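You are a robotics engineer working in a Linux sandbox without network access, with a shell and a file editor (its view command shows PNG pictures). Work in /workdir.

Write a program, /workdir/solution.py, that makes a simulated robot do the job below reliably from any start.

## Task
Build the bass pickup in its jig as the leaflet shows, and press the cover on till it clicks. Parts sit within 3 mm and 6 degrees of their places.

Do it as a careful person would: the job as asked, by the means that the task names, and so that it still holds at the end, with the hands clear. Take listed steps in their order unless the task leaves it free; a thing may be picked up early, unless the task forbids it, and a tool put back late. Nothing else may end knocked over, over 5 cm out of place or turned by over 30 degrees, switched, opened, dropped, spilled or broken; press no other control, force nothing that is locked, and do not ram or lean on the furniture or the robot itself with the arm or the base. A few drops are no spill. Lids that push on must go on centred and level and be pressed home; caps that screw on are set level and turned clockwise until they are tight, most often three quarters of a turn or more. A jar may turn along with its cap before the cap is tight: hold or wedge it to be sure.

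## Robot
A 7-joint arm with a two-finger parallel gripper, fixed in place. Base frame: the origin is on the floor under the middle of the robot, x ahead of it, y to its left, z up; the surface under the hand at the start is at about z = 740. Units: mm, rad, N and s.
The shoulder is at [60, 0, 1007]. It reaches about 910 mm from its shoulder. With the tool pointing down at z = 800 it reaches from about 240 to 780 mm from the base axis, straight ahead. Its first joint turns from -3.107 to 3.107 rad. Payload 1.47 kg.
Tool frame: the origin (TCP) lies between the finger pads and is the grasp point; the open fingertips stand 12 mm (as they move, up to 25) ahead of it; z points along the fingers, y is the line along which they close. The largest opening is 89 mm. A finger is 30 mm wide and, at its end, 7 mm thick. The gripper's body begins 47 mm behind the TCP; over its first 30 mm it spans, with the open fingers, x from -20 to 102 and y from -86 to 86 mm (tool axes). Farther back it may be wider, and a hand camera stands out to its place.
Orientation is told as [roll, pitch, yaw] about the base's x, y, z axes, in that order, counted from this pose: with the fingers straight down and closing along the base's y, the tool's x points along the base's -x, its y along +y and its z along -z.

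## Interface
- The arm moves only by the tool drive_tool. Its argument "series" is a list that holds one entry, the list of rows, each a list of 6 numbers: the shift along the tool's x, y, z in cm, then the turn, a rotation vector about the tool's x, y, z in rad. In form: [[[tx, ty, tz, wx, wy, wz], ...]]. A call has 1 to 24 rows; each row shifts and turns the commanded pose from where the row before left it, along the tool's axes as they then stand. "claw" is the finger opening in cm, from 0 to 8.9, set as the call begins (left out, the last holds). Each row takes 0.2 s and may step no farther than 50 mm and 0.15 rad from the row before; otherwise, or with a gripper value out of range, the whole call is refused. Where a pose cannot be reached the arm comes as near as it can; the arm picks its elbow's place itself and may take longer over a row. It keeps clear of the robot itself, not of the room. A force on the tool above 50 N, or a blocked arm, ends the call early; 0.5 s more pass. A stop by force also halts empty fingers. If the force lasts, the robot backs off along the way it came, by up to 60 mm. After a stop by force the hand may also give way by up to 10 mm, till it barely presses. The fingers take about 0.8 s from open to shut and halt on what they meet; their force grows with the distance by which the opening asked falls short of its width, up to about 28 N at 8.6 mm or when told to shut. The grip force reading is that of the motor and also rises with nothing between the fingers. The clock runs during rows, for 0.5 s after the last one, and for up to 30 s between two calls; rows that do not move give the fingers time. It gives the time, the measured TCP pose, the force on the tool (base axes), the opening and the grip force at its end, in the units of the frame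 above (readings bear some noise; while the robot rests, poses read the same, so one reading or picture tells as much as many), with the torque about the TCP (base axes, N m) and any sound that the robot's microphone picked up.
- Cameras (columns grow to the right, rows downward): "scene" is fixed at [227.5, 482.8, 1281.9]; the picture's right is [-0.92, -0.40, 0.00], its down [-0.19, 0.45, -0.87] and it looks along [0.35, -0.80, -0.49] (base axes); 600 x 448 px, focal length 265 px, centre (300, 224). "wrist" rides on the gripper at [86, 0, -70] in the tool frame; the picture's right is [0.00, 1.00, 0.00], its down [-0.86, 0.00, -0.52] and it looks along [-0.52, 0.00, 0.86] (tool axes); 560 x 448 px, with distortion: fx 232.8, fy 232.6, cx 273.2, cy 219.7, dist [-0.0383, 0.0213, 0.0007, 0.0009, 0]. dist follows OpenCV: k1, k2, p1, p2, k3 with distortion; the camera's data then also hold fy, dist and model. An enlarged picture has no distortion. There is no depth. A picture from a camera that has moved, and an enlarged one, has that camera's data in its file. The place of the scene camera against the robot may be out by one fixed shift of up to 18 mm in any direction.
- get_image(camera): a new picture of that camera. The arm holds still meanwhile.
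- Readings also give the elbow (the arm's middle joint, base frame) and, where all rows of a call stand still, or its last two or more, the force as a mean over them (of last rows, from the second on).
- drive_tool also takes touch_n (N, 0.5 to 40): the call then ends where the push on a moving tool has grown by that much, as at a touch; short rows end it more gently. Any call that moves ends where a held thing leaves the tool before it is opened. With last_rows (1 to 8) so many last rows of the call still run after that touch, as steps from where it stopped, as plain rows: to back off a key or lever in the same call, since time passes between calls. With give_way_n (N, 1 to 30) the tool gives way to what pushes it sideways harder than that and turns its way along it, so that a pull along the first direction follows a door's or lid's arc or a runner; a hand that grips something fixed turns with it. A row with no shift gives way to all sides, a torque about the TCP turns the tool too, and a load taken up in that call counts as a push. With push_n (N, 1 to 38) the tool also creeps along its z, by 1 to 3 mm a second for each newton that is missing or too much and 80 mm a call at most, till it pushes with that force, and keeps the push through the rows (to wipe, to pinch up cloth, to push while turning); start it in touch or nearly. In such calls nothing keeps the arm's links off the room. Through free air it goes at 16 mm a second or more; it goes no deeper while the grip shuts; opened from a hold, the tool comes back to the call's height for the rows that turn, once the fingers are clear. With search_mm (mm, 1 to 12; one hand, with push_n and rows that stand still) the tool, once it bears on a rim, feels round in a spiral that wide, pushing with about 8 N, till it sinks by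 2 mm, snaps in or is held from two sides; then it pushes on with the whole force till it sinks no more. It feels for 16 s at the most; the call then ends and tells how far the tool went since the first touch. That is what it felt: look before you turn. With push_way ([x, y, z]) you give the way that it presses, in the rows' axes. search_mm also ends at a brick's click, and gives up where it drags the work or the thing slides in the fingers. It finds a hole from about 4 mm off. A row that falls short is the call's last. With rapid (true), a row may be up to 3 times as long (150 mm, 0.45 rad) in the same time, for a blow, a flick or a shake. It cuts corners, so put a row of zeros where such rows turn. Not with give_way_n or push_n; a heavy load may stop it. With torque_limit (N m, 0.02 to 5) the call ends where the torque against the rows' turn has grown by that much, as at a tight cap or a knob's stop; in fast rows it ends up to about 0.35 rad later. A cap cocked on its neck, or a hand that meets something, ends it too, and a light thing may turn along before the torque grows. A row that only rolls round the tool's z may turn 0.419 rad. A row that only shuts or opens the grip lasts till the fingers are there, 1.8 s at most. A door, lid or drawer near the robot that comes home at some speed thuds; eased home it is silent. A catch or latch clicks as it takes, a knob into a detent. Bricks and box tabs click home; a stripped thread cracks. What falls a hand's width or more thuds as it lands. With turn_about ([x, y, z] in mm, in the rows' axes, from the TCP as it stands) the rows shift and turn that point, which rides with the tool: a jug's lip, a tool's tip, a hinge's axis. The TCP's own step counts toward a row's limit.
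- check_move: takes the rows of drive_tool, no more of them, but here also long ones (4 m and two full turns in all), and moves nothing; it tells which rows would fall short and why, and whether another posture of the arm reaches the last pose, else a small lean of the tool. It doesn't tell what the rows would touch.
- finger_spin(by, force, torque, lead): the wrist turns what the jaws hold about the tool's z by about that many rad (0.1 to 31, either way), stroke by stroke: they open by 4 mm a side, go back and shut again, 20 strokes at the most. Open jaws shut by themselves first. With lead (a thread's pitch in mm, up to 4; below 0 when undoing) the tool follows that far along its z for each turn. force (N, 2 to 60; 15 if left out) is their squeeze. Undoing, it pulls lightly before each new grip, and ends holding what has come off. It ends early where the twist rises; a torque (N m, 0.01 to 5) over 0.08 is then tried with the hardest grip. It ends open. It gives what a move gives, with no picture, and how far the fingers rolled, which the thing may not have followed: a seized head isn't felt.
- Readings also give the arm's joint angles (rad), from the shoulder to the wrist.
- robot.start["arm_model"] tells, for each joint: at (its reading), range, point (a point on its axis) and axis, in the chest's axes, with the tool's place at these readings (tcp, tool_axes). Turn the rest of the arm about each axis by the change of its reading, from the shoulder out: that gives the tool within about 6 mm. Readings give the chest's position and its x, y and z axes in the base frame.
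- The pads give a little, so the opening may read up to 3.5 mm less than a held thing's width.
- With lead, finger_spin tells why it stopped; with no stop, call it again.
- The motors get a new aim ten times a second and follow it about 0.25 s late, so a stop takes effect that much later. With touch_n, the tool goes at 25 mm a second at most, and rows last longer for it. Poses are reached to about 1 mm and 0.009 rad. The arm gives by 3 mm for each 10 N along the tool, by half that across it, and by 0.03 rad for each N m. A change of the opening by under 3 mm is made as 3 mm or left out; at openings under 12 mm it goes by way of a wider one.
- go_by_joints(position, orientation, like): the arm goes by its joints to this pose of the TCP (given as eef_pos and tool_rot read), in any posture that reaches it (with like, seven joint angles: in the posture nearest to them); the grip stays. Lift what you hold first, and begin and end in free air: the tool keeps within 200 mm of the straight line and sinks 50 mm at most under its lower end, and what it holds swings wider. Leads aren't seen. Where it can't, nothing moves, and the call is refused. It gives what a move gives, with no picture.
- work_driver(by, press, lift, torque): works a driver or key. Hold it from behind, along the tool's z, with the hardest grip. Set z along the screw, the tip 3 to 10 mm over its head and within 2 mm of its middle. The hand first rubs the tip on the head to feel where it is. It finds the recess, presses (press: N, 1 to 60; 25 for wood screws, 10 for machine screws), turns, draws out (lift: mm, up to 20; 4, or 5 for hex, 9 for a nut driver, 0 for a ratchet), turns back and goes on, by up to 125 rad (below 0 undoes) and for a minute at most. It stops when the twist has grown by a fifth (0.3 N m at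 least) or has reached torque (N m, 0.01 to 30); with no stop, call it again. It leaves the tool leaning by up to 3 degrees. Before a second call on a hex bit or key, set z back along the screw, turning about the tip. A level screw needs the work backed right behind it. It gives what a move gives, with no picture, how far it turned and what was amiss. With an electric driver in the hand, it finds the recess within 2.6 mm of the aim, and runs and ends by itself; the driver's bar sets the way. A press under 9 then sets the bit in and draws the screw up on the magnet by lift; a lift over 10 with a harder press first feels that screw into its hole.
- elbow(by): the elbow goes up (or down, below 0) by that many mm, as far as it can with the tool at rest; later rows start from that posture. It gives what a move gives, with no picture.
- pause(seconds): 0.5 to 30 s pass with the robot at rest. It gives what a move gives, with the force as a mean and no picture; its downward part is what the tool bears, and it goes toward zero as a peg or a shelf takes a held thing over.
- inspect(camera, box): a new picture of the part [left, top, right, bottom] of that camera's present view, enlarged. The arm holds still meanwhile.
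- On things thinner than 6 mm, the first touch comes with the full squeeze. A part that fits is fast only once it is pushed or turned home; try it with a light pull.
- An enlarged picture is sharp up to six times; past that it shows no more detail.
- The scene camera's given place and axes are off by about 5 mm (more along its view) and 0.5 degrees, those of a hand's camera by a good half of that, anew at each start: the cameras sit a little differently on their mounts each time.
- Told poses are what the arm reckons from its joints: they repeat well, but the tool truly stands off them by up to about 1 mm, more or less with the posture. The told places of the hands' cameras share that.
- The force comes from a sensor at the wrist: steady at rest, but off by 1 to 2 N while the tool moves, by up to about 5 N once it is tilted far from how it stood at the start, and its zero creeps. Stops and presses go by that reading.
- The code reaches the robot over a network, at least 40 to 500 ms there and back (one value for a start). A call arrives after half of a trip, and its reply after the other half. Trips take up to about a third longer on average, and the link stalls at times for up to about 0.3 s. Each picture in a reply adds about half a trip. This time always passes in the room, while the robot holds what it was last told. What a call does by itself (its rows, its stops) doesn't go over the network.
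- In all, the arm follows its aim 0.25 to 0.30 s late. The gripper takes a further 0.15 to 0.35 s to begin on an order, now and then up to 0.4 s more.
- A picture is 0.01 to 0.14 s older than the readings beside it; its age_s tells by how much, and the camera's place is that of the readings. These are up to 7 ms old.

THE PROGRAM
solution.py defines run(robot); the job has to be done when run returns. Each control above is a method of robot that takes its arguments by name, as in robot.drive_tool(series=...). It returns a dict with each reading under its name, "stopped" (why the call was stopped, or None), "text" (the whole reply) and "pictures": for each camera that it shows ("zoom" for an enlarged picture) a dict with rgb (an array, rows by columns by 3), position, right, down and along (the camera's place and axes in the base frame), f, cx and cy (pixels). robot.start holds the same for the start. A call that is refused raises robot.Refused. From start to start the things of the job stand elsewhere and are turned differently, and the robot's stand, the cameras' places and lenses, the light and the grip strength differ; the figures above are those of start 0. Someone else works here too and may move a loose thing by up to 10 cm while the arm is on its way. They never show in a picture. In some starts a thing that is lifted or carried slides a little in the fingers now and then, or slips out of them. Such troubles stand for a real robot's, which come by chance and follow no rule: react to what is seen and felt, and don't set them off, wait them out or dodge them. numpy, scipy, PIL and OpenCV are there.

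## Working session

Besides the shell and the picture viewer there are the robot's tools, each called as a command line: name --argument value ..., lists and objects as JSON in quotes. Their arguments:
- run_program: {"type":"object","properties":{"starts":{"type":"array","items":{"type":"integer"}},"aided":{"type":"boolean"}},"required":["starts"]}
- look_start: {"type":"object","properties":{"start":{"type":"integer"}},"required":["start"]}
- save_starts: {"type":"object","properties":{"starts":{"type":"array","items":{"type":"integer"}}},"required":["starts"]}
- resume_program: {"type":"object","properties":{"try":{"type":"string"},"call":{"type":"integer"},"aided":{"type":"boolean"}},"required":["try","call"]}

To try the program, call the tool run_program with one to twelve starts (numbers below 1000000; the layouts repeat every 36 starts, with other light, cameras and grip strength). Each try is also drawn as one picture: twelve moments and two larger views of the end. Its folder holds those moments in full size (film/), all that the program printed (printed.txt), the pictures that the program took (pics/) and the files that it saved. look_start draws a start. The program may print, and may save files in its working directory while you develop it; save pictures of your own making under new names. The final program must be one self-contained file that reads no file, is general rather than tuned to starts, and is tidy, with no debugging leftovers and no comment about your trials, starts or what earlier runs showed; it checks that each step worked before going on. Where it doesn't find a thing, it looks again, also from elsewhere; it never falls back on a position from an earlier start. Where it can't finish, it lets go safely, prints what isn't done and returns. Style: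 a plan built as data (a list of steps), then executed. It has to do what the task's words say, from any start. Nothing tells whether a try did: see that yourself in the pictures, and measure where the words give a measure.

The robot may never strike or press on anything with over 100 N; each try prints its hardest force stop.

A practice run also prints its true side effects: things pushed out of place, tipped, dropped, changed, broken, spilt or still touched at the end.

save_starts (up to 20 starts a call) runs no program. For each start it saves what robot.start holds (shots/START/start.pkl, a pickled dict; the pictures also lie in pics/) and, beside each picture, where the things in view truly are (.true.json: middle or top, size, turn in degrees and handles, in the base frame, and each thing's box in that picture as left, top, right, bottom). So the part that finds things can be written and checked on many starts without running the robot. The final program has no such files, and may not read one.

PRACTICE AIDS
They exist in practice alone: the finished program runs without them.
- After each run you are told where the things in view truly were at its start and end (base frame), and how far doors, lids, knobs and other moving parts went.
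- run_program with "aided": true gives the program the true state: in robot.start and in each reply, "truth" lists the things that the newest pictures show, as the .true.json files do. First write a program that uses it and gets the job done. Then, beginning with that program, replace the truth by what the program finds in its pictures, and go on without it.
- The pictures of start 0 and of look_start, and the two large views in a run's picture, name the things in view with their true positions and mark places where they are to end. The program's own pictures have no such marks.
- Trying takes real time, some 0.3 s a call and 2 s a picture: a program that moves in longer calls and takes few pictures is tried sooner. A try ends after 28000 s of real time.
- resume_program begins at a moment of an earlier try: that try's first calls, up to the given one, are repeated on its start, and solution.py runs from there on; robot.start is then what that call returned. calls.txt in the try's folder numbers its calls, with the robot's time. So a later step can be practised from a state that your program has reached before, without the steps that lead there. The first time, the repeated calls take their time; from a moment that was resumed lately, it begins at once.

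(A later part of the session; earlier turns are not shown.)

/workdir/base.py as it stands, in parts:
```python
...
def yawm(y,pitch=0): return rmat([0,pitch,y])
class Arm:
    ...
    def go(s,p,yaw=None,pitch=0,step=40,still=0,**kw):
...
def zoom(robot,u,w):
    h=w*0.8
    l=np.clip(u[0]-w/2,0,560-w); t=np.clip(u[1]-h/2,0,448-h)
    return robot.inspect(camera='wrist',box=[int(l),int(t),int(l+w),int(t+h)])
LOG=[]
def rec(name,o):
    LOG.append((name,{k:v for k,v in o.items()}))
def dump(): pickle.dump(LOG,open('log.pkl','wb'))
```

```bash
cd /workdir; cat > geo.py <<'EOF'
import numpy as np, cv2, pickle
from scipy.spatial.transform import Rotation as Rot
from scipy.optimize import least_squares
np.set_printoptions(precision=3,suppress=True,linewidth=160)
UP=np.array([0,0,1.])
def T_of(p=(0,0,0),rv=(0,0,0)):
    T=np.eye(4);T[:3,:3]=Rot.from_rotvec(rv).as_matrix();T[:3,3]=p;return T
def rrect(a,b,r,n=(24,12,5)):
    P=[];N=[]
    for sx,sy in((1,1),(-1,1),(-1,-1),(1,-1)):
        if r>0:
            t=(np.arange(n[2])+.5)/n[2]*np.pi/2; d=np.c_[sx*np.cos(t),sy*np.sin(t)]
            P.append([sx*(a-r),sy*(b-r)]+r*d);N.append(d)
    for s in(1,-1):
        if n[0]:
            u=((np.arange(n[0])+.5)/n[0]*2-1)*(a-r);P.append(np.c_[u,0*u+s*b]);N.append(np.c_[0*u,0*u+s])
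        if n[1]:
            u=((np.arange(n[1])+.5)/n[1]*2-1)*(b-r);P.append(np.c_[0*u+s*a,u]);N.append(np.c_[0*u+s,0*u])
    return np.vstack(P),np.vstack(N)
def circ(x,y,r,n=16):
    t=np.arange(n)/n*2*np.pi;d=np.c_[np.cos(t),np.sin(t)];return [x,y]+r*d,d
def seg(p,q,nrm,n=8):
    u=(np.arange(n)[:,None]+.5)/n;return np.array(p)*(1-u)+np.array(q)*u,np.tile(nrm,(n,1)).astype(float)
def E(PN,z,mode,sign=1):
    # mode top: always; side: only when the wall faces the camera
    P,N=PN;N=N*sign;n=len(P)
    return np.c_[P,np.full(n,z),-N[:,1],N[:,0],np.zeros(n),(np.tile(UP,(n,1)) if mode=='top' else np.c_[N,np.zeros(n)])]
def plate(g):
    L=[E(rrect(g['a'],g['b'],g['r']),g['t'],'top'),E(rrect(g['a'],g['b'],g['r']),0,'side'),
       E(rrect(g['ra'],g['rb'],0,(20,4,0)),g['t'],'side',-1),E(rrect(g['ra'],g['rb'],0,(20,4,0)),g['rz'],'side',-1)]
    for sx in(1,-1):
        for sy in(1,-1):
            L+=[E(circ(sx*g['px'],sy*g['py'],g['cr']),g['cz'],'top'),E(circ(sx*g['px'],sy*g['py'],g['tr'],8),g['tz'],'top')]
    return np.vstack(L)
def coil(g):
    o=rrect(g['a'],g['b'],g['b']-1e-3,(24,0,8))
    L=[E(o,g['h'],'top'),E(o,0,'side')]
    for k in(-1.5,-.5,.5,1.5): L.append(E(circ(k*g['p'],0,g['hr'],20),g['h'],'top'))
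    for k in(-1,1): L.append(E(circ(k*g['px'],0,g['pr'],12),g['h'],'top'))
    return np.vstack(L)
def cover(g):
    o=rrect(g['a'],g['b'],g['r'])
    L=[E(o,g['h'],'top'),E(o,0,'side')]
    for k in(-1.5,-.5,.5,1.5):
        for s in(1,-1): L.append(E(circ(k*g['p'],s*g['py'],g['hr'],20),g['h'],'top'))
    return np.vstack(L)
def magnet(g):
    o=rrect(g['a'],g['b'],0,(24,6,0));return np.vstack([E(o,g['h'],'top'),E(o,0,'side')])
def pole(g):
    return np.vstack([E(circ(0,0,g['tr'],32),g['h'],'top'),E(circ(0,0,g['r'],32),g['h2'],'side'),E(circ(0,0,g['r'],32),g['h3'],'side')])
def jig(g):
    o=rrect(g['a'],g['b'],0,(30,20,0))
    L=[E(o,g['h'],'top'),E(o,0,'side')]
    for sx in(1,-1):
        for z in(g['h'],g['fz']):
            L.append(E(seg((sx*g['ia'],-g['ib']+2),(sx*g['ia'],g['ib']-2),(-sx,0),14),z,'side'))
            L.append(E(seg((sx*g['oa'],-g['ib']+2),(sx*g['oa'],g['ib']-2),(sx,0),14),z,'side'))
            for sy in(1,-1):
                L.append(E(seg((sx*(g['ia']-2),sy*g['ib']),(sx*g['gap'],sy*g['ib']),(0,-sy)),z,'side'))
                L.append(E(seg((sx*(g['ia']-2),sy*g['ob']),(sx*g['gap'],sy*g['ob']),(0,sy)),z,'side'))
                L.append(E(seg((sx*g['gap'],sy*g['ib']),(sx*g['gap'],sy*g['ob']),(-sx,0),3),z,'side'))
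        for sy in(1,-1): L.append(E(circ(sx*g['sx'],sy*g['sy'],g['sr']),g['h'],'top'))
    return np.vstack(L)
class V:
    def __init__(s,c):
        s.T=np.eye(4);s.T[:3,:3]=Rot.from_matrix(np.array([c['right'],c['down'],c['along']]).T).as_matrix();s.T[:3,3]=c['position']
        s.f=c['f'];s.c=np.array([c['cx'],c['cy']]);s.rgb=c['rgb'];s.im=cv2.GaussianBlur(c['rgb'].astype(np.float32),(0,0),0.6)
    def proj(s,P,C):
        T=s.T@C;Q=(P-T[:3,3])@T[:3,:3];return Q[:,:2]/Q[:,2:]*s.f+s.c
def app(T,P): return P@T[:3,:3].T+T[:3,3]
def match(v,C,M,T,sig):
    P=app(T,M[:,:3]);u=v.proj(P,C);t=v.proj(P+M[:,3:6]@T[:3,:3].T*.1,C)-u;t/=np.linalg.norm(t,axis=1)[:,None];n=np.c_[-t[:,1],t[:,0]]
    d=(v.T@C)[:3,3]-P;d/=np.linalg.norm(d,axis=1)[:,None]
    vis=((M[:,6:9]@T[:3,:3].T*d).sum(1)>0.15)&(u>4).all(1)&(u<np.array(v.im.shape[1::-1])-5).all(1)
    W=int(2.5*sig)+3;s=np.arange(-W,W+.01,.5)
    pr=0
    for k in(-1,0,1):
        q=(u+k*t)[:,None]+s[None,:,None]*n[:,None]
        pr=pr+cv2.remap(v.im,q.astype(np.float32),None,cv2.INTER_CUBIC,borderMode=cv2.BORDER_REPLICATE)/3
    g=np.linalg.norm(pr[:,2:]-pr[:,:-2],axis=2);s=s[1:-1]
    pk=(g[:,1:-1]>=g[:,2:])&(g[:,1:-1]>g[:,:-2])
    sc=pk*np.minimum(g[:,1:-1],25)*np.exp(-.5*(s[1:-1]/sig)**2);j=sc.argmax(1)+1;i=np.arange(len(j))
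    a,b,c=g[i,j-1],g[i,j],g[i,j+1];off=s[j]+.25*(a-c)/np.minimum(a-2*b+c,-1e-6)
    ok=vis&(b>4)&(sc.max(1)>0.3)
    return ok,u+off[:,None]*n,n,vis
def draw(v,C,M,T,k=2):
    im=cv2.resize(v.rgb,None,fx=k,fy=k,interpolation=cv2.INTER_CUBIC)
    ok,q,n,vis=match(v,C,M,T,1.5);u=v.proj(app(T,M[:,:3]),C)
    for p,o in zip(u[vis],ok[vis]): cv2.circle(im,tuple(int(x) for x in((p+.5)*k-.5)*8),10,(0,255,255) if o else (255,0,255),-1,cv2.LINE_AA,3)
    return im[:,:,::-1]
EOF
cat > t2.py <<'EOF'
from geo import *
L=pickle.load(open('runs/005_start0/log.pkl','rb'))
views={}
for n,o in L: views.setdefault(n,[]).append(V(o['pictures']['zoom']))
G=dict(plate=dict(a=50,b=27,r=6,t=4,ra=36.6,rb=6.8,rz=2,px=39,py=11.5,cr=3.5,cz=10,tr=.7,tz=21.5),
 coil=dict(a=45,b=11,h=13,p=18,hr=5.4,px=39,pr=2.3),cover=dict(a=49,b=26,r=6,h=22,p=18,py=11.5,hr=5.7),
 magnet=dict(a=36,b=6,h=8),pole=dict(tr=4,r=5,h=23,h2=22,h3=1),jig=dict(a=70,b=42,h=14,fz=17,ia=50.7,ib=27.7,oa=56,ob=33,gap=20,sx=63,sy=27,sr=4))
P0=dict(plate=(388,-198,-122),coil=(425,-56,-128),cover=(658,7,132),magnet=(421,-231,-140),pole=(405,85,0),jig=(532,-90,90))
F=dict(plate=plate,coil=coil,cover=cover,magnet=magnet,pole=pole,jig=jig)
def fit(names,C0,freeC,freeG,sigs):
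    keys=[(n,k) for n in names for k in G[n]] if freeG else []
    x0=np.r_[C0,np.concatenate([POSE[n] for n in names]),[G[n][k] for n,k in keys]]
    def un(x):
        C=T_of(x[:3],x[3:6]/100) if freeC else T_of(C0[:3],C0[3:]/100)
        g={n:dict(G[n]) for n in names}
        for (n,k),val in zip(keys,x[6+4*len(names):]): g[n][k]=val
        return C,{n:T_of(x[6+4*i:9+4*i],(0,0,x[9+4*i]/50)) for i,n in enumerate(names)},{n:F[n](g[n]) for n in names},g
    x=x0.copy()
    for sig in sigs:
        C,T,M,g=un(x);ms={n:[match(v,C,M[n],T[n],sig) for v in views[n]] for n in names}
        def res(x):
            C,T,M,g=un(x);r=[]
            for n in names:
                for v,(ok,q,nn,_) in zip(views[n],ms[n]): r.append(((v.proj(app(T[n],M[n][ok,:3]),C)-q[ok])*nn[ok]).sum(1))
            return np.concatenate(r+[(x-x0)*.1])
        s=least_squares(res,x,loss='cauchy',f_scale=sig/3,max_nfev=8);x=s.x
    C,T,M,g=un(x)
    for i,n in enumerate(names): POSE[n]=x[6+4*i:10+4*i];G[n]=g[n];print(n,POSE[n][:3],np.degrees(POSE[n][3]/50).round(2),{k:round(float(v),2) for k,v in g[n].items()})
    print('C',x[:6],'med',np.median(abs(s.fun)),len(s.fun))
    return x[:6]
POSE={n:np.array([p[0],p[1],740,np.radians(p[2])*50]) for n,p in P0.items()}
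C=fit(['cover'],np.zeros(6),True,False,[10,8,5,3,2])
C=fit(['cover','coil','magnet'],C,True,False,[5,3,2])
C=fit(['cover','coil','magnet'],C,True,True,[3,2,1.5])
fit(['plate'],C,False,False,[5,3]);fit(['plate'],C,False,True,[5,4,3,2,1.5])
fit(['pole'],C,False,True,[8,5,3,2,1.5])
fit(['jig'],C,False,False,[20,10,8]);fit(['jig'],C,False,True,[10,8,5,3,2,1.5])
Cm=T_of(C[:3],C[3:]/100)
ims=[draw(views[n][k],Cm,F[n](G[n]),T_of(POSE[n][:3],(0,0,POSE[n][3]/50))) for n,k in(('plate',1),('jig',1),('jig',3),('coil',1))]
cv2.imwrite('tmp/a.png',np.vstack([np.hstack(ims[:2]),np.hstack(ims[2:])]))
EOF
time python3 t2.py
```

```text
cover [656.752   5.363 860.929] 113.89 {'a': 49.0, 'b': 26.0, 'r': 6.0, 'h': 22.0, 'p': 18.0, 'py': 11.5, 'hr': 5.7}
C [ 24.537  65.968 -99.949   0.251 -15.748  27.213] med 0.6871177861476164 1067
cover [656.744   5.365 860.679] 113.38 {'a': 49.0, 'b': 26.0, 'r': 6.0, 'h': 22.0, 'p': 18.0, 'py': 11.5, 'hr': 5.7}
coil [426.877 -54.28  743.118] -127.63 {'a': 45.0, 'b': 11.0, 'h': 13.0, 'p': 18.0, 'hr': 5.4, 'px': 39.0, 'pr': 2.3}
magnet [ 420.442 -230.317  743.019] -140.73 {'a': 36.0, 'b': 6.0, 'h': 8.0}
C [ 25.089  65.986 -99.654   0.235 -16.104  28.002] med 0.6515271494101592 1156
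cover [656.693   5.254 855.536] 112.68 {'a': 53.7, 'b': 28.65, 'r': 6.82, 'h': 23.28, 'p': 20.72, 'py': 12.8, 'hr': 6.1}
coil [427.674 -53.905 737.192] -128.42 {'a': 49.1, 'b': 11.63, 'h': 7.07, 'p': 20.42, 'hr': 6.13, 'px': 39.0, 'pr': 2.3}
magnet [ 420.299 -230.121  741.599] -141.69 {'a': 36.0, 'b': 3.53, 'h': 11.52}
C [  29.292   63.627 -111.29    -0.212  -17.028   28.978] med 0.12647319955574576 1207
plate [ 388.213 -198.622  742.476] -124.2 {'a': 50.0, 'b': 27.0, 'r': 6.0, 't': 4.0, 'ra': 36.6, 'rb': 6.8, 'rz': 2.0, 'px': 39.0, 'py': 11.5, 'cr': 3.5, 'cz': 10.0, 'tr': 0.7, 'tz': 21.5}
C [  29.292   63.627 -111.29    -0.212  -17.028   28.978] med 1.4839494229866403 208
plate [ 388.231 -199.369  745.426] -127.2 {'a': 45.91, 'b': 25.84, 'r': 1.43, 't': 7.47, 'ra': 31.36, 'rb': 5.84, 'rz': 7.51, 'px': 39.48, 'py': 10.12, 'cr': 3.36, 'cz': 9.03, 'tr': -0.0, 'tz': 19.53}
C [  29.292   63.627 -111.29    -0.212  -17.028   28.978] med 0.5575665257061755 226
pole [405.  85. 740.] 0.0 {'tr': 4.0, 'r': 5.0, 'h': 23.0, 'h2': 22.0, 'h3': 1.0}
C [  29.292   63.627 -111.29    -0.212  -17.028   28.978] med 0.0 15
jig [531.625 -91.894 730.294] 85.86 {'a': 70.0, 'b': 42.0, 'h': 14.0, 'fz': 17.0, 'ia': 50.7, 'ib': 27.7, 'oa': 56.0, 'ob': 33.0, 'gap': 20.0, 'sx': 63.0, 'sy': 27.0, 'sr': 4.0}
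C [  29.292   63.627 -111.29    -0.212  -17.028   28.978] med 3.6801913964388864 254
jig [531.339 -91.09  704.606] 84.3 {'a': 68.45, 'b': 37.19, 'h': 39.14, 'fz': 39.28, 'ia': 55.17, 'ib': 29.48, 'oa': 56.0, 'ob': 33.48, 'gap': 107.34, 'sx': 61.15, 'sy': 30.02, 'sr': 6.72}
C [  29.292   63.627 -111.29    -0.212  -17.028   28.978] med 0.6997094386835985 180
real	0m11.300s
user	0m14.059s
sys	0m0.388s
```

View /workdir/tmp/a.png

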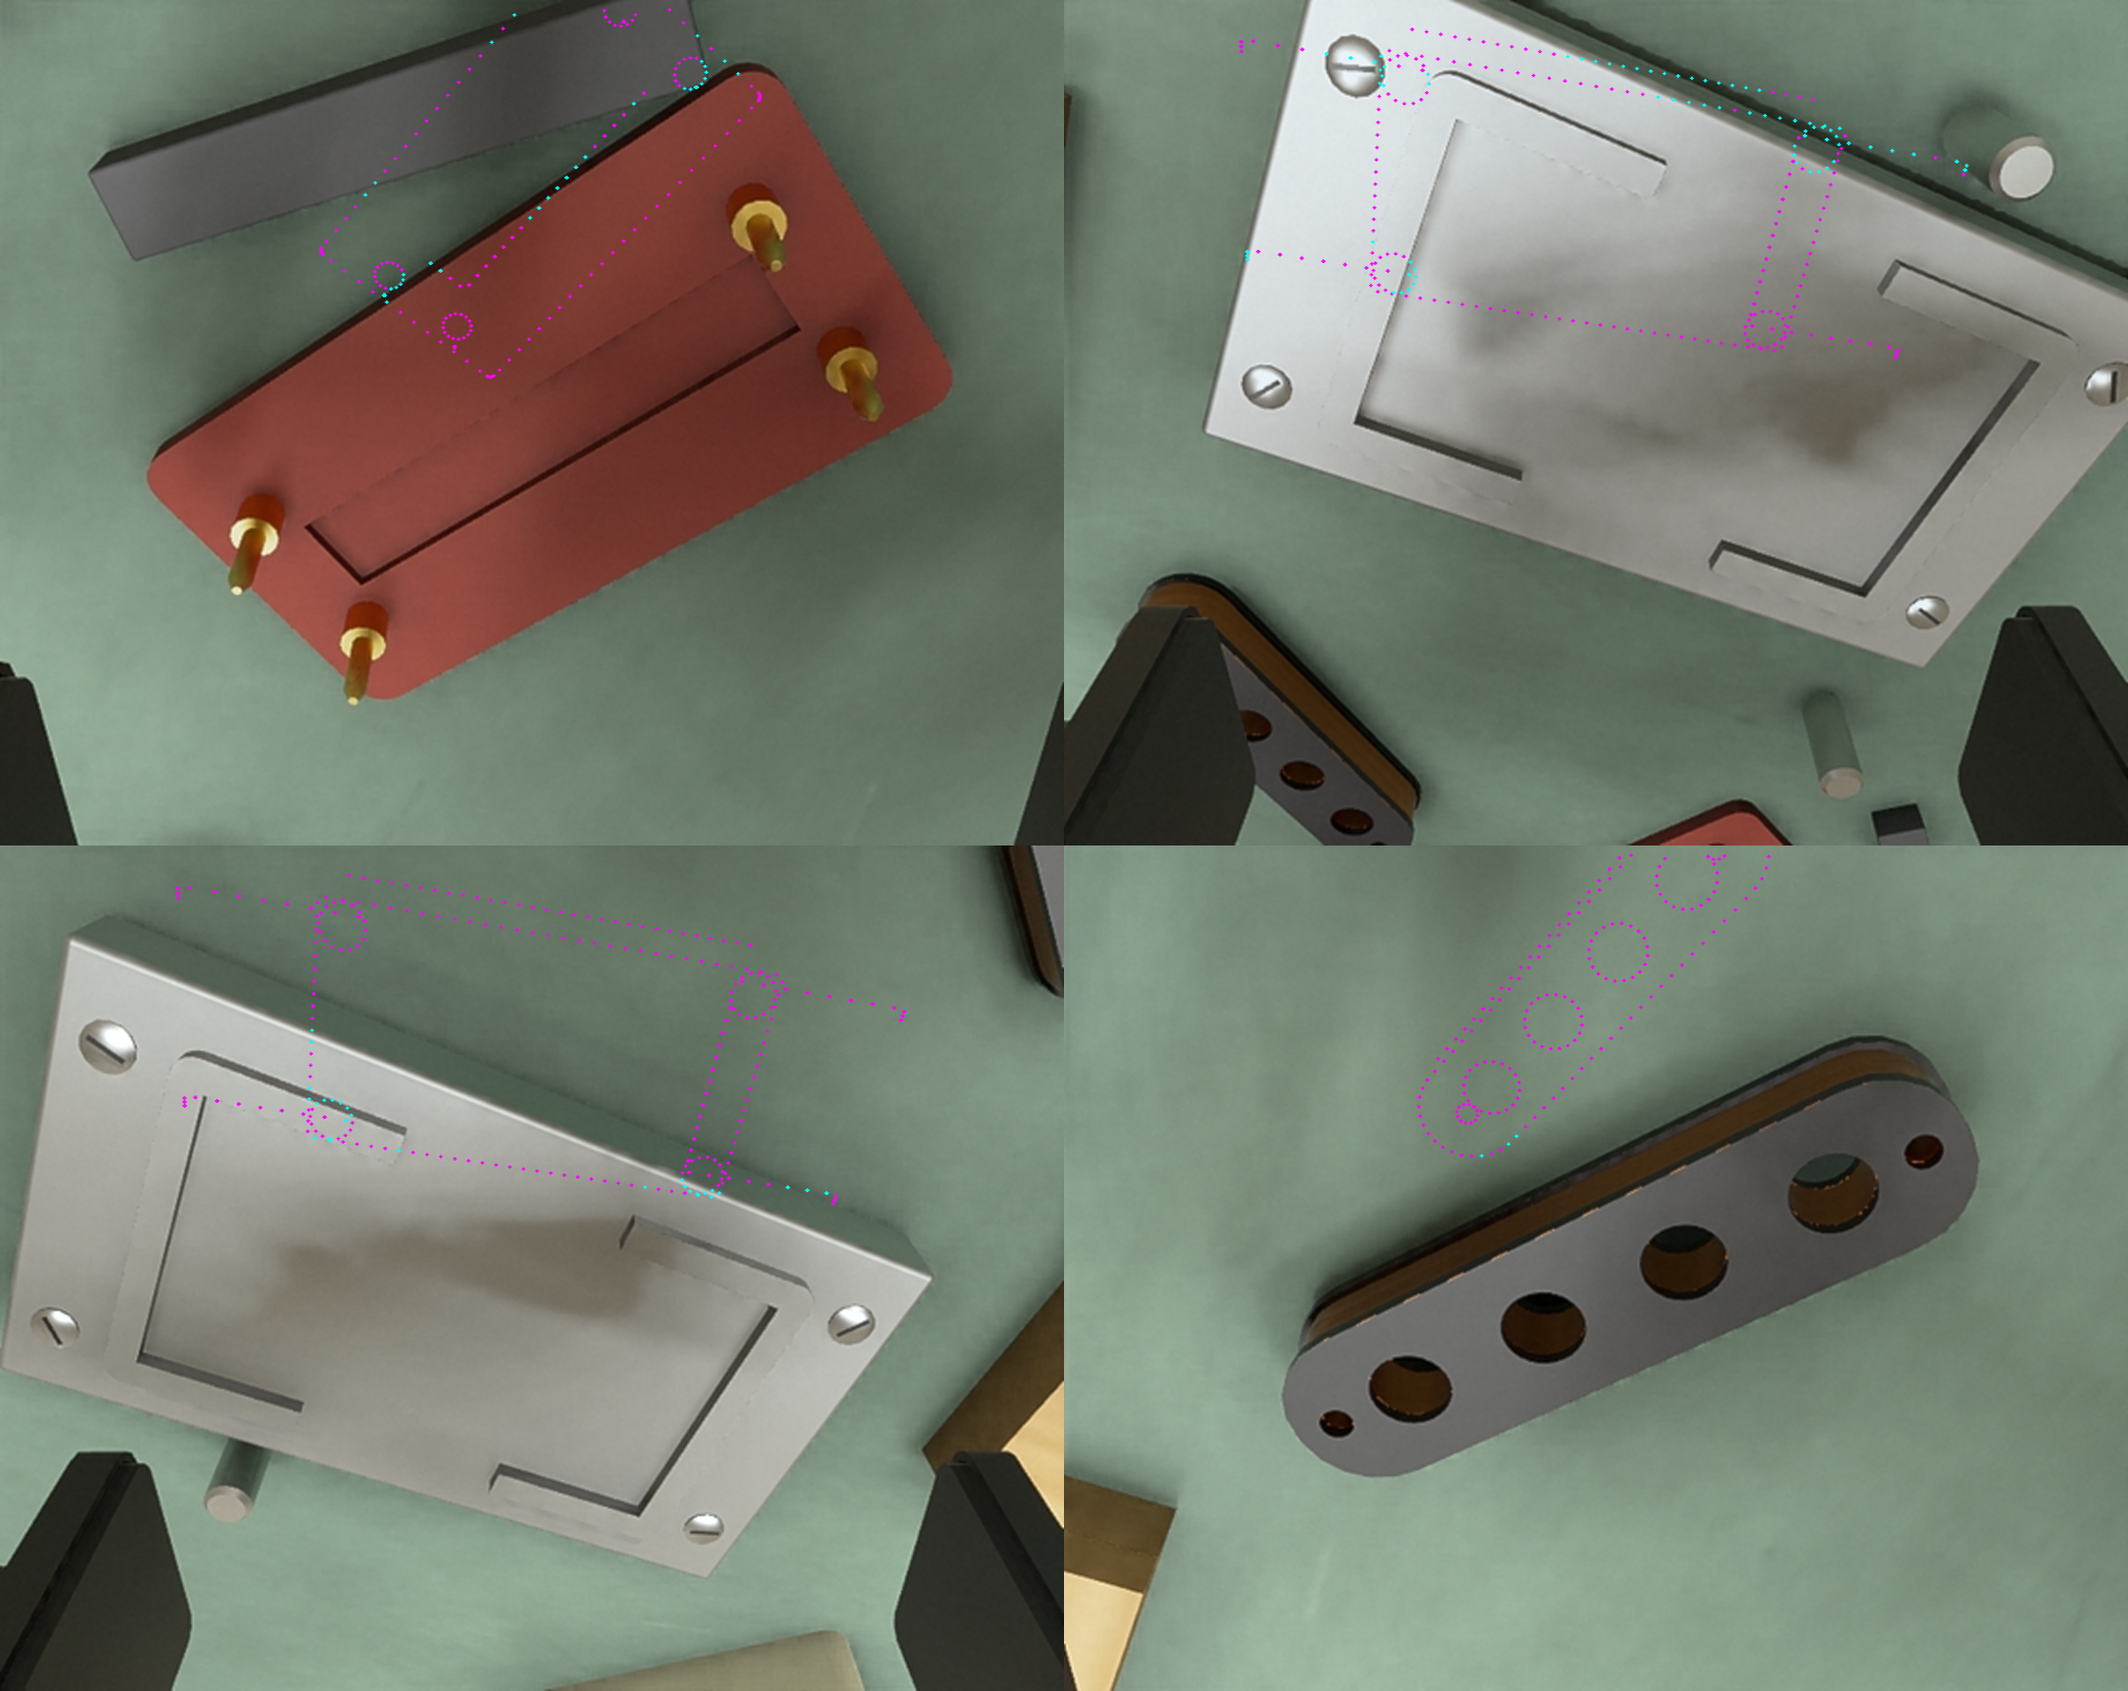

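```bash
cd /workdir; cat > t3.py <<'EOF'
from geo import *
L=pickle.load(open('runs/005_start0/log.pkl','rb'))
views={}
for n,o in L: views.setdefault(n,[]).append(V(o['pictures']['zoom']))
P0=dict(plate=(388,-198,-122,744),coil=(425,-56,-128,753),cover=(658,7,132,762),jig=(532,-90,90,755))
rows=[]
for n,(x,y,a,z) in P0.items():
    r=[]
    for k in (1,3):
        s=5;X,Y=np.meshgrid(np.arange(-80,80,1/s),np.arange(-48,48,1/s) if n=='jig' else np.arange(-32,32,1/s) if n!='coil' else np.arange(-20,20,1/s))
        T=T_of((x,y,z),(0,0,np.radians(a)))
        u=views[n][k].proj(app(T,np.c_[X.ravel(),Y.ravel(),0*X.ravel()]),np.eye(4)).reshape(*X.shape,2)
        im=cv2.remap(views[n][k].rgb,u.astype(np.float32),None,cv2.INTER_CUBIC).copy()
        im[(abs((X+5)%10-5)<.1)&(abs((Y+5)%10-5)<1)|(abs((Y+5)%10-5)<.1)&(abs((X+5)%10-5)<1)]=(0,255,255)
        im[(abs(X)<.1)|(abs(Y)<.1)]=(0,255,255)
        r.append(im)
    rows.append(np.hstack(r))
cv2.imwrite('tmp/a.png',np.vstack(rows)[:,:,::-1])
EOF
python3 t3.py
```

```text
(no output)
```

View /workdir/tmp/a.png

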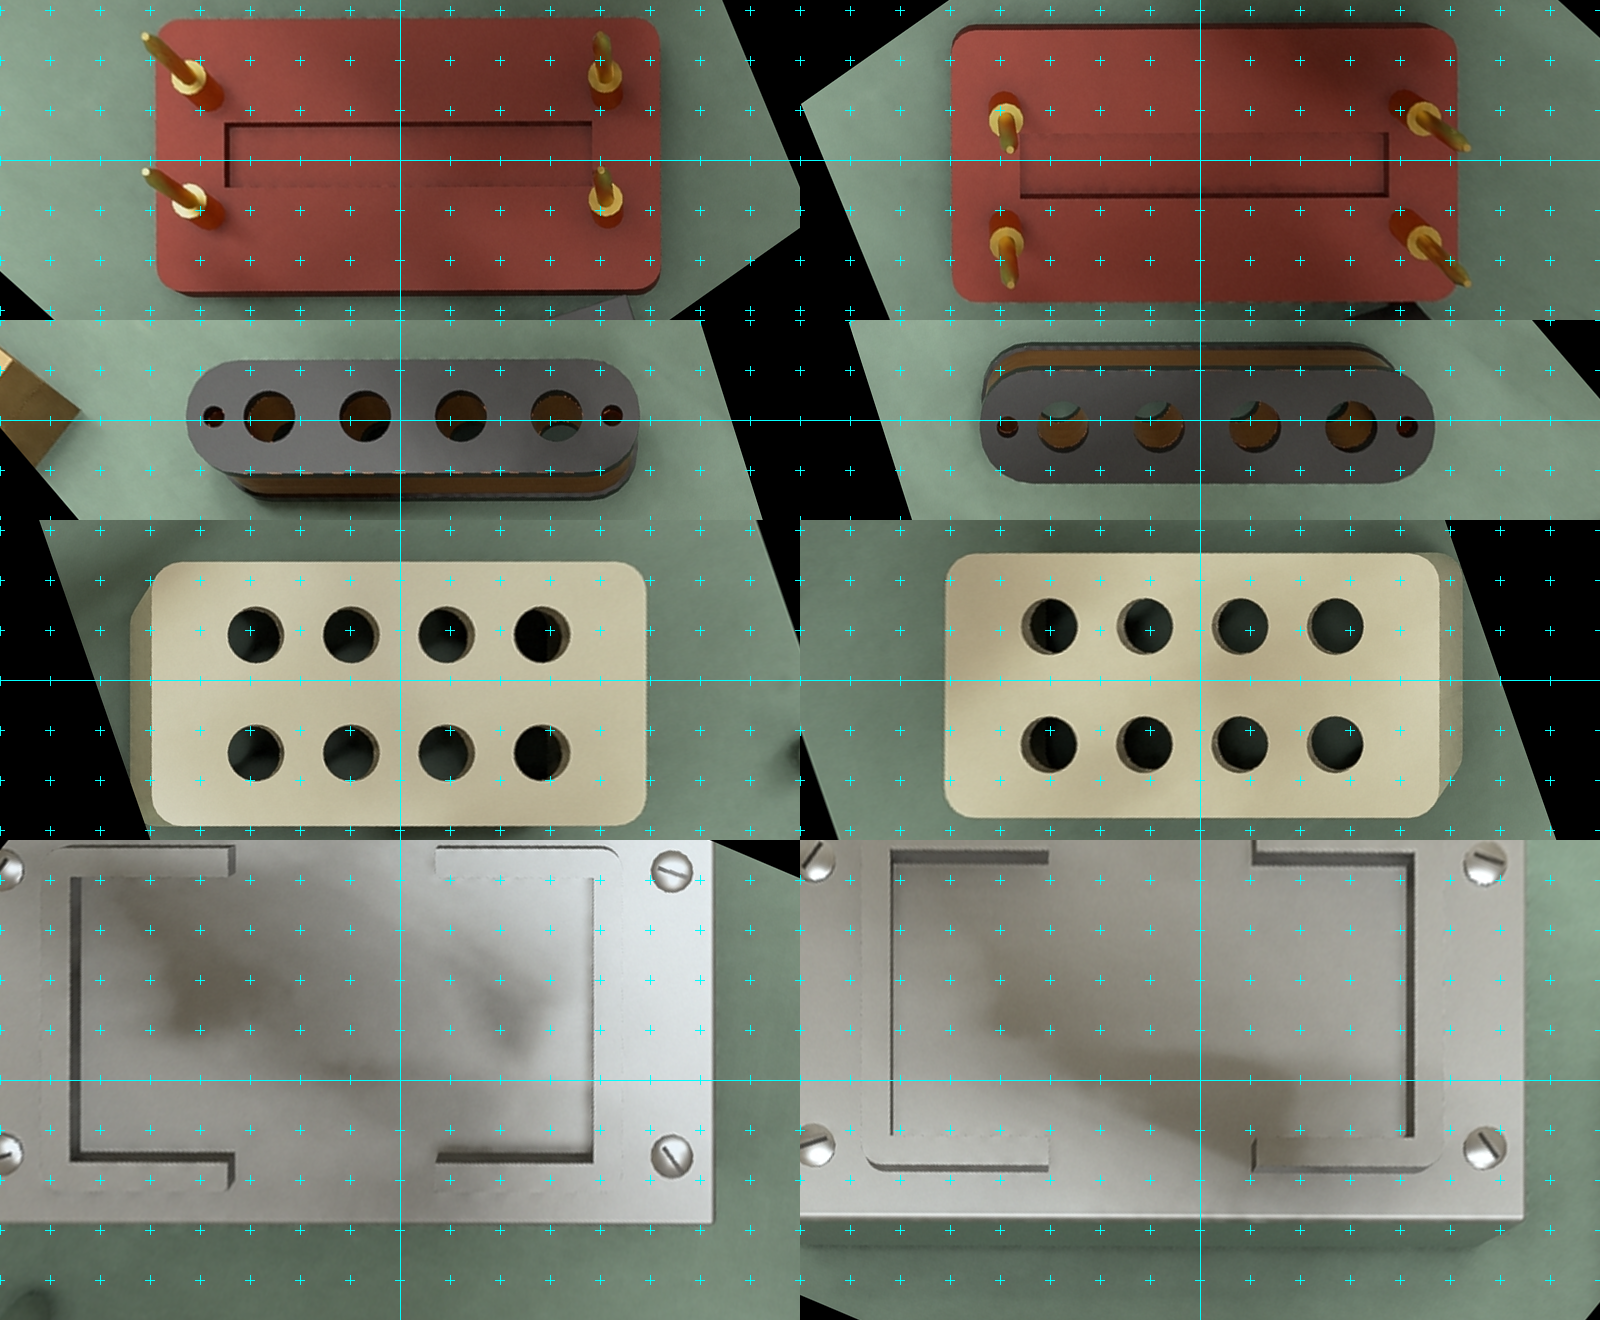

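```bash
cd /workdir; python3 - <<'EOF'
s=open('t2.py').read()
s=s.replace("px=39,py=11.5,cr=3.5,cz=10,tr=.7,tz=21.5","px=39.5,py=12,cr=3.2,cz=10,tr=.6,tz=21.5").replace("p=18,hr=5.4,px=39,pr=2.3","p=19,hr=5.15,px=39.5,pr=2.1").replace("p=18,py=11.5,hr=5.7","p=19,py=11.8,hr=5.6")
s=s.replace("a=70,b=42,h=14,fz=17,ia=50.7,ib=27.7,oa=56,ob=33,gap=20,sx=63,sy=27,sr=4","a=74,b=40,h=15,fz=18,ia=51,ib=28,oa=57,ob=34,gap=20,sx=66,sy=28,sr=4").replace("jig=(532,-90,90)","jig=(545,-101,90)")
s=s.replace("r+[(x-x0)*.1]","r+[(x-x0)*.1,x[:3]*.5,x[3:6]*5,(x[8:6+4*len(names):4]-740)*30]")
s=s.replace("[10,8,5,3,2])","[6,5,3,2])").replace("[20,10,8]","[6,5]").replace("[10,8,5,3,2,1.5]","[5,4,3,2,1.5]")
s=s.replace("cv2.imwrite('tmp/a.png',np.vstack([np.hstack(ims[:2]),np.hstack(ims[2:])]))","cv2.imwrite('tmp/a.png',cv2.resize(np.vstack([np.hstack(ims[:2]),np.hstack(ims[2:])]),None,fx=.7,fy=.7,interpolation=cv2.INTER_AREA))")
open('t2.py','w').write(s)
EOF
time python3 t2.py
```

```text
cover [657.168   5.293 848.929] 131.44 {'a': 49.0, 'b': 26.0, 'r': 6.0, 'h': 22.0, 'p': 19.0, 'py': 11.8, 'hr': 5.6}
C [ -0.981  56.131 -91.953   0.052  -0.039   0.989] med 0.3283193850626131 1104
cover [657.167   5.293 849.265] 131.42 {'a': 49.0, 'b': 26.0, 'r': 6.0, 'h': 22.0, 'p': 19.0, 'py': 11.8, 'hr': 5.6}
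coil [424.332 -55.048 740.001] -128.47 {'a': 45.0, 'b': 11.0, 'h': 13.0, 'p': 19.0, 'hr': 5.15, 'px': 39.5, 'pr': 2.1}
magnet [ 421.556 -231.562  739.999] -139.7 {'a': 36.0, 'b': 6.0, 'h': 8.0}
C [ -0.979  56.296 -92.239   0.046  -0.04    1.017] med 0.328828866145034 1229
cover [657.037   5.136 860.315] 127.8 {'a': 55.63, 'b': 29.7, 'r': 7.06, 'h': 24.19, 'p': 21.46, 'py': 13.27, 'hr': 6.32}
coil [424.604 -54.683 740.   ] -132.14 {'a': 51.09, 'b': 12.39, 'h': 12.45, 'p': 21.9, 'hr': 5.8, 'px': 44.8, 'pr': 1.99}
magnet [ 359.245 -280.067  740.   ] -139.0 {'a': -42.74, 'b': 4.75, 'h': 4.17}
C [   5.195   62.626 -124.956   -0.074   -3.379    6.411] med 0.18998948791105127 1229
plate [ 388.056 -197.309  740.005] -122.63 {'a': 50.0, 'b': 27.0, 'r': 6.0, 't': 4.0, 'ra': 36.6, 'rb': 6.8, 'rz': 2.0, 'px': 39.5, 'py': 12.0, 'cr': 3.2, 'cz': 10.0, 'tr': 0.6, 'tz': 21.5}
C [  -0.443   61.22  -124.253   -0.      14.556   -0.416] med 1.6388226593581077 255Traceback (most recent call last):
  File "/workdir/t2.py", line 35, in <module>
    fit(['plate'],C,False,False,[5,3]);fit(['plate'],C,False,True,[5,4,3,2,1.5])
                                       ~~~^^^^^^^^^^^^^^^^^^^^^^^^^^^^^^^^^^^^^^
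  File "/workdir/t2.py", line 26, in fit
    s=least_squares(res,x,loss='cauchy',f_scale=sig/3,max_nfev=8);x=s.x
    return func(*args, **kwargs)
    result = trf(vector_fun.fun, vector_fun.jac, x0, f0, J0, lb, ub, ftol, xtol,
                 gtol, max_nfev, x_scale, loss_function, tr_solver,
                 tr_options.copy(), verbose, callback=callback_wrapped)
    return trf_no_bounds(
        fun, jac, x0, f0, J0, ftol, xtol, gtol, max_nfev, x_scale,
        loss_function, tr_solver, tr_options, verbose, callback=callback)
    f_new = fun(x_new)
    self._update_fun()
    ~~~~~~~~~~~~~~~~^^
    self.f = self.fun_wrapped(xp_copy(self.x))
             ~~~~~~~~~~~~~~~~^^^^^^^^^^^^^^^^^
    return np.atleast_1d(self.fun(x))
                         ~~~~~~~~^^^
    return self.f(x, *self.args, **self.kwargs)
           ~~~~~~^^^^^^^^^^^^^^^^^^^^^^^^^^^^^^
  File "/workdir/t2.py", line 24, in res
    for v,(ok,q,nn,_) in zip(views[n],ms[n]): r.append(((v.proj(app(T[n],M[n][ok,:3]),C)-q[ok])*nn[ok]).sum(1))
                                                                         ~~~~^^^^^^^
IndexError: boolean index did not match indexed array along axis 0; size of axis is 336 but size of corresponding boolean axis is 376

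real	0m5.145s
user	0m7.399s
sys	0m0.191s
```

View /workdir/tmp/a.png

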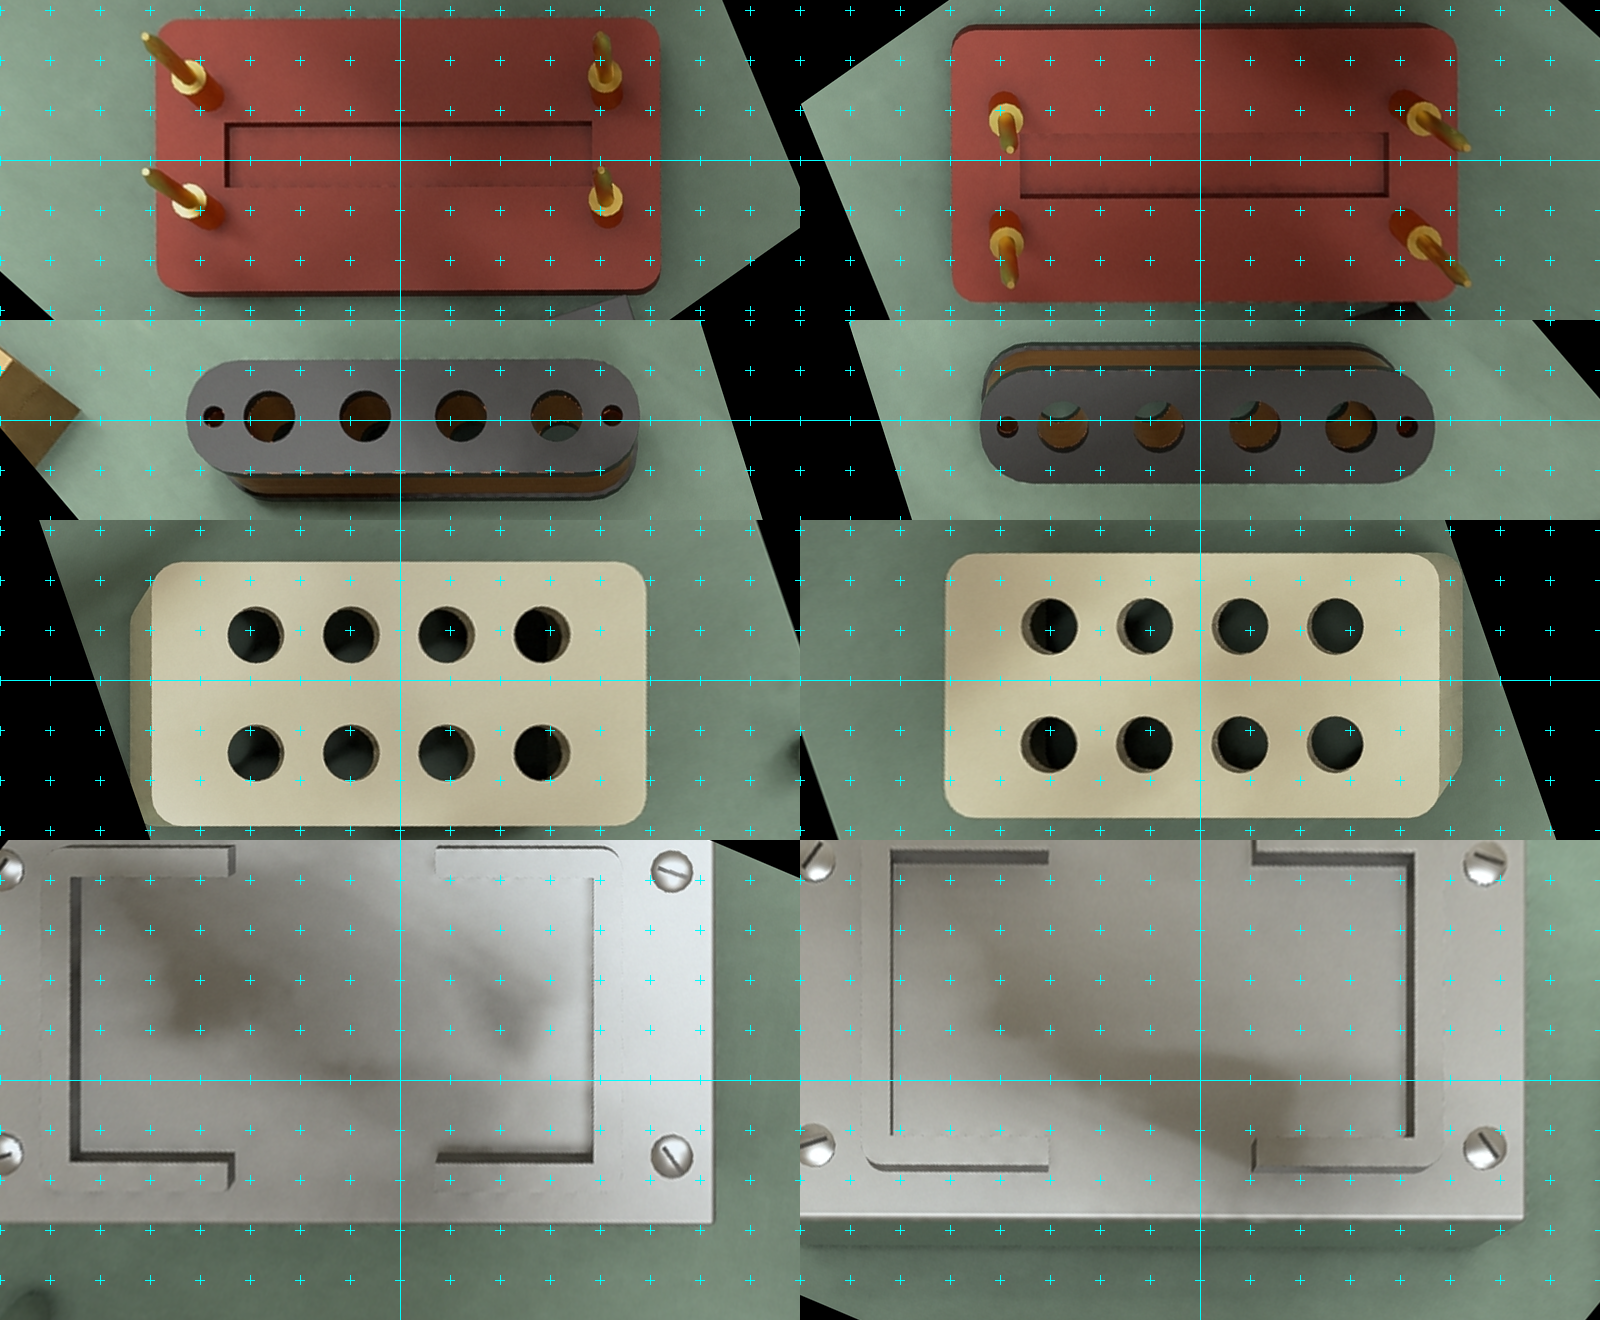

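```bash
cd /workdir; python3 - <<'EOF'
s=open('t2.py').read()
a=s.index("            return np.concatenate(r+");b=s.index("    C,T,M,g=un(x)\n    for i")
s=s[:a]+"""            return np.concatenate(r)
        pw=np.full(len(x),.3);pw[:3]=1;pw[3:6]=10;pw[8:6+4*len(names):4]=50;xp=x0.copy();xp[8:6+4*len(names):4]=740
        if freeC: xp[:6]=0
        for it in range(3):
            r=res(x);J=np.array([(res(x+e*1e-4)-r)/1e-4 for e in np.eye(len(x))]).T;w=1/(1+(r/(sig/3))**2)
            x=x-np.linalg.solve(J.T@(J*w[:,None])+np.diag(pw**2),J.T@(w*r)+pw**2*(x-xp))
"""+s[b:]
s=s.replace("np.median(abs(s.fun)),len(s.fun)","np.median(abs(r)),len(r)")
open('t2.py','w').write(s)
EOF
time python3 t2.py
```

```text
cover [657.377   5.179 740.001] 132.0 {'a': 49.0, 'b': 26.0, 'r': 6.0, 'h': 22.0, 'p': 19.0, 'py': 11.8, 'hr': 5.6}
C [-1.189 -0.406  1.254 -0.022  0.051  0.051] med 0.455144555738584 1087
cover [657.376   5.174 739.964] 132.0 {'a': 49.0, 'b': 26.0, 'r': 6.0, 'h': 22.0, 'p': 19.0, 'py': 11.8, 'hr': 5.6}
coil [424.005 -57.521 740.045] -128.14 {'a': 45.0, 'b': 11.0, 'h': 13.0, 'p': 19.0, 'hr': 5.15, 'px': 39.5, 'pr': 2.1}
magnet [ 419.829 -232.231  739.991] -139.42 {'a': 36.0, 'b': 6.0, 'h': 8.0}
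C [-1.122 -0.479  1.335 -0.026  0.042  0.043] med 0.5872240219709244 2240
cover [657.314   5.062 739.999] 131.99 {'a': 49.81, 'b': 26.6, 'r': 6.36, 'h': 21.49, 'p': 19.2, 'py': 11.89, 'hr': 5.66}
coil [423.996 -57.532 739.998] -128.13 {'a': 45.74, 'b': 11.44, 'h': 12.98, 'p': 19.24, 'hr': 5.2, 'px': 39.98, 'pr': 2.14}
magnet [ 419.828 -232.179  740.003] -139.41 {'a': 36.29, 'b': 5.89, 'h': 7.84}
C [-1.145 -0.639 -0.79  -0.014  0.067  0.066] med 0.28404772047214083 2235
plate [ 387.668 -198.487  740.005] -122.07 {'a': 50.0, 'b': 27.0, 'r': 6.0, 't': 4.0, 'ra': 36.6, 'rb': 6.8, 'rz': 2.0, 'px': 39.5, 'py': 12.0, 'cr': 3.2, 'cz': 10.0, 'tr': 0.6, 'tz': 21.5}
C [-1.145 -0.639 -0.79  -0.014  0.067  0.066] med 1.0439094063928598 999
plate [ 387.332 -198.819  740.   ] -122.26 {'a': 50.6, 'b': 27.35, 'r': 5.23, 't': 3.93, 'ra': 36.89, 'rb': 6.57, 'rz': 2.11, 'px': 39.99, 'py': 11.89, 'cr': 3.25, 'cz': 10.0, 'tr': 0.6, 'tz': 21.64}
C [-1.145 -0.639 -0.79  -0.014  0.067  0.066] med 0.22072475705763311 988
pole [404.661  83.8   740.   ] -0.0 {'tr': 4.14, 'r': 4.58, 'h': 21.87, 'h2': 22.92, 'h3': 0.97}
C [-1.145 -0.639 -0.79  -0.014  0.067  0.066] med 1.1857787073229211 151
jig [ 545.521 -101.174  740.177] 89.92 {'a': 74.0, 'b': 40.0, 'h': 15.0, 'fz': 18.0, 'ia': 51.0, 'ib': 28.0, 'oa': 57.0, 'ob': 34.0, 'gap': 20.0, 'sx': 66.0, 'sy': 28.0, 'sr': 4.0}
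C [-1.145 -0.639 -0.79  -0.014  0.067  0.066] med 2.1937766044663567 1041
jig [ 546.177 -101.401  739.999] 90.09 {'a': 74.96, 'b': 41.95, 'h': 15.68, 'fz': 18.94, 'ia': 51.2, 'ib': 27.67, 'oa': 56.63, 'ob': 33.38, 'gap': 20.26, 'sx': 66.89, 'sy': 28.35, 'sr': 4.23}
C [-1.145 -0.639 -0.79  -0.014  0.067  0.066] med 0.39794507975229704 1011
real	0m5.136s
user	0m5.930s
sys	0m0.212s
```

```bash
cd /workdir; cat base.py > solution.py; cat >> solution.py <<'EOF'
def run(robot):
    a=Arm(robot)
    t=[t for t in robot.start['truth'] if 'cover' in t['name']][0]
    P=np.array(t['centre'][:2]+[762.])
    LOG.append(('truth',t))
    Rc=np.array([[0,1,0],[-.856,0,-.517],[-.517,0,.856]]).T
    V=[(1.57,0,165,0,0),(1.57,0,150,0,-.45),(1.57,0,260,0,0),(1.57,0,200,.6,-.2),(1.57,0,200,-.6,-.2),(1.57,0.45,190,0,0),(1.57,-.3,200,0,0),(3.14,0,165,0,0),(3.14,.4,200,0,0),(4.71,0,165,0,0),(4.71,0,260,0,0),(4.71,.45,190,0,0),(4.71,-.3,200,0,0)]
    if a.yaw>np.pi: V=V[::-1]
    a.go(P+[-50,0,160],V[0][0])
    for y,pit,D,u,v in V:
        R=yawm(y,pit)
        p=P-R@(np.array([86,0,-69.3])+Rc@np.array([u,v,1])*D)
        a.go(p,y,pit,still=2)
        rec('cover',zoom(robot,(273+232*u,220+232*v),min(300,232*135/D)))
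    rec('full',robot.get_image(camera='wrist'))
    a.go([300,-60,820],4.71 if a.yaw>np.pi else 1.57)
    for w in (8.9,6.2,3.0,1.6,0):
        a.go([300,-60,775],claw=w,still=5)
        rec('fing',zoom(robot,(273,290),260 if w>5 else 130))
        o=a.go([300,-60,745],touch_n=3,step=2)
        o=robot.pause(seconds=.5);print('touch',w,o['eef_pos'],o['mean force'],o['opening'])
        a.go([300,-60,780])
    for d in (.2,.2,.2,.2,.2,-.2,-.2,-.2,-.2,-.2):
        a.go(a.p+[d,0,0])
    for d in (.2,.2,.2,.2,.2,-.2,-.2,-.2,-.2,-.2):
        a.go(a.p+[0,d,0])
    dump()
EOF
```

```text
(no output)
```

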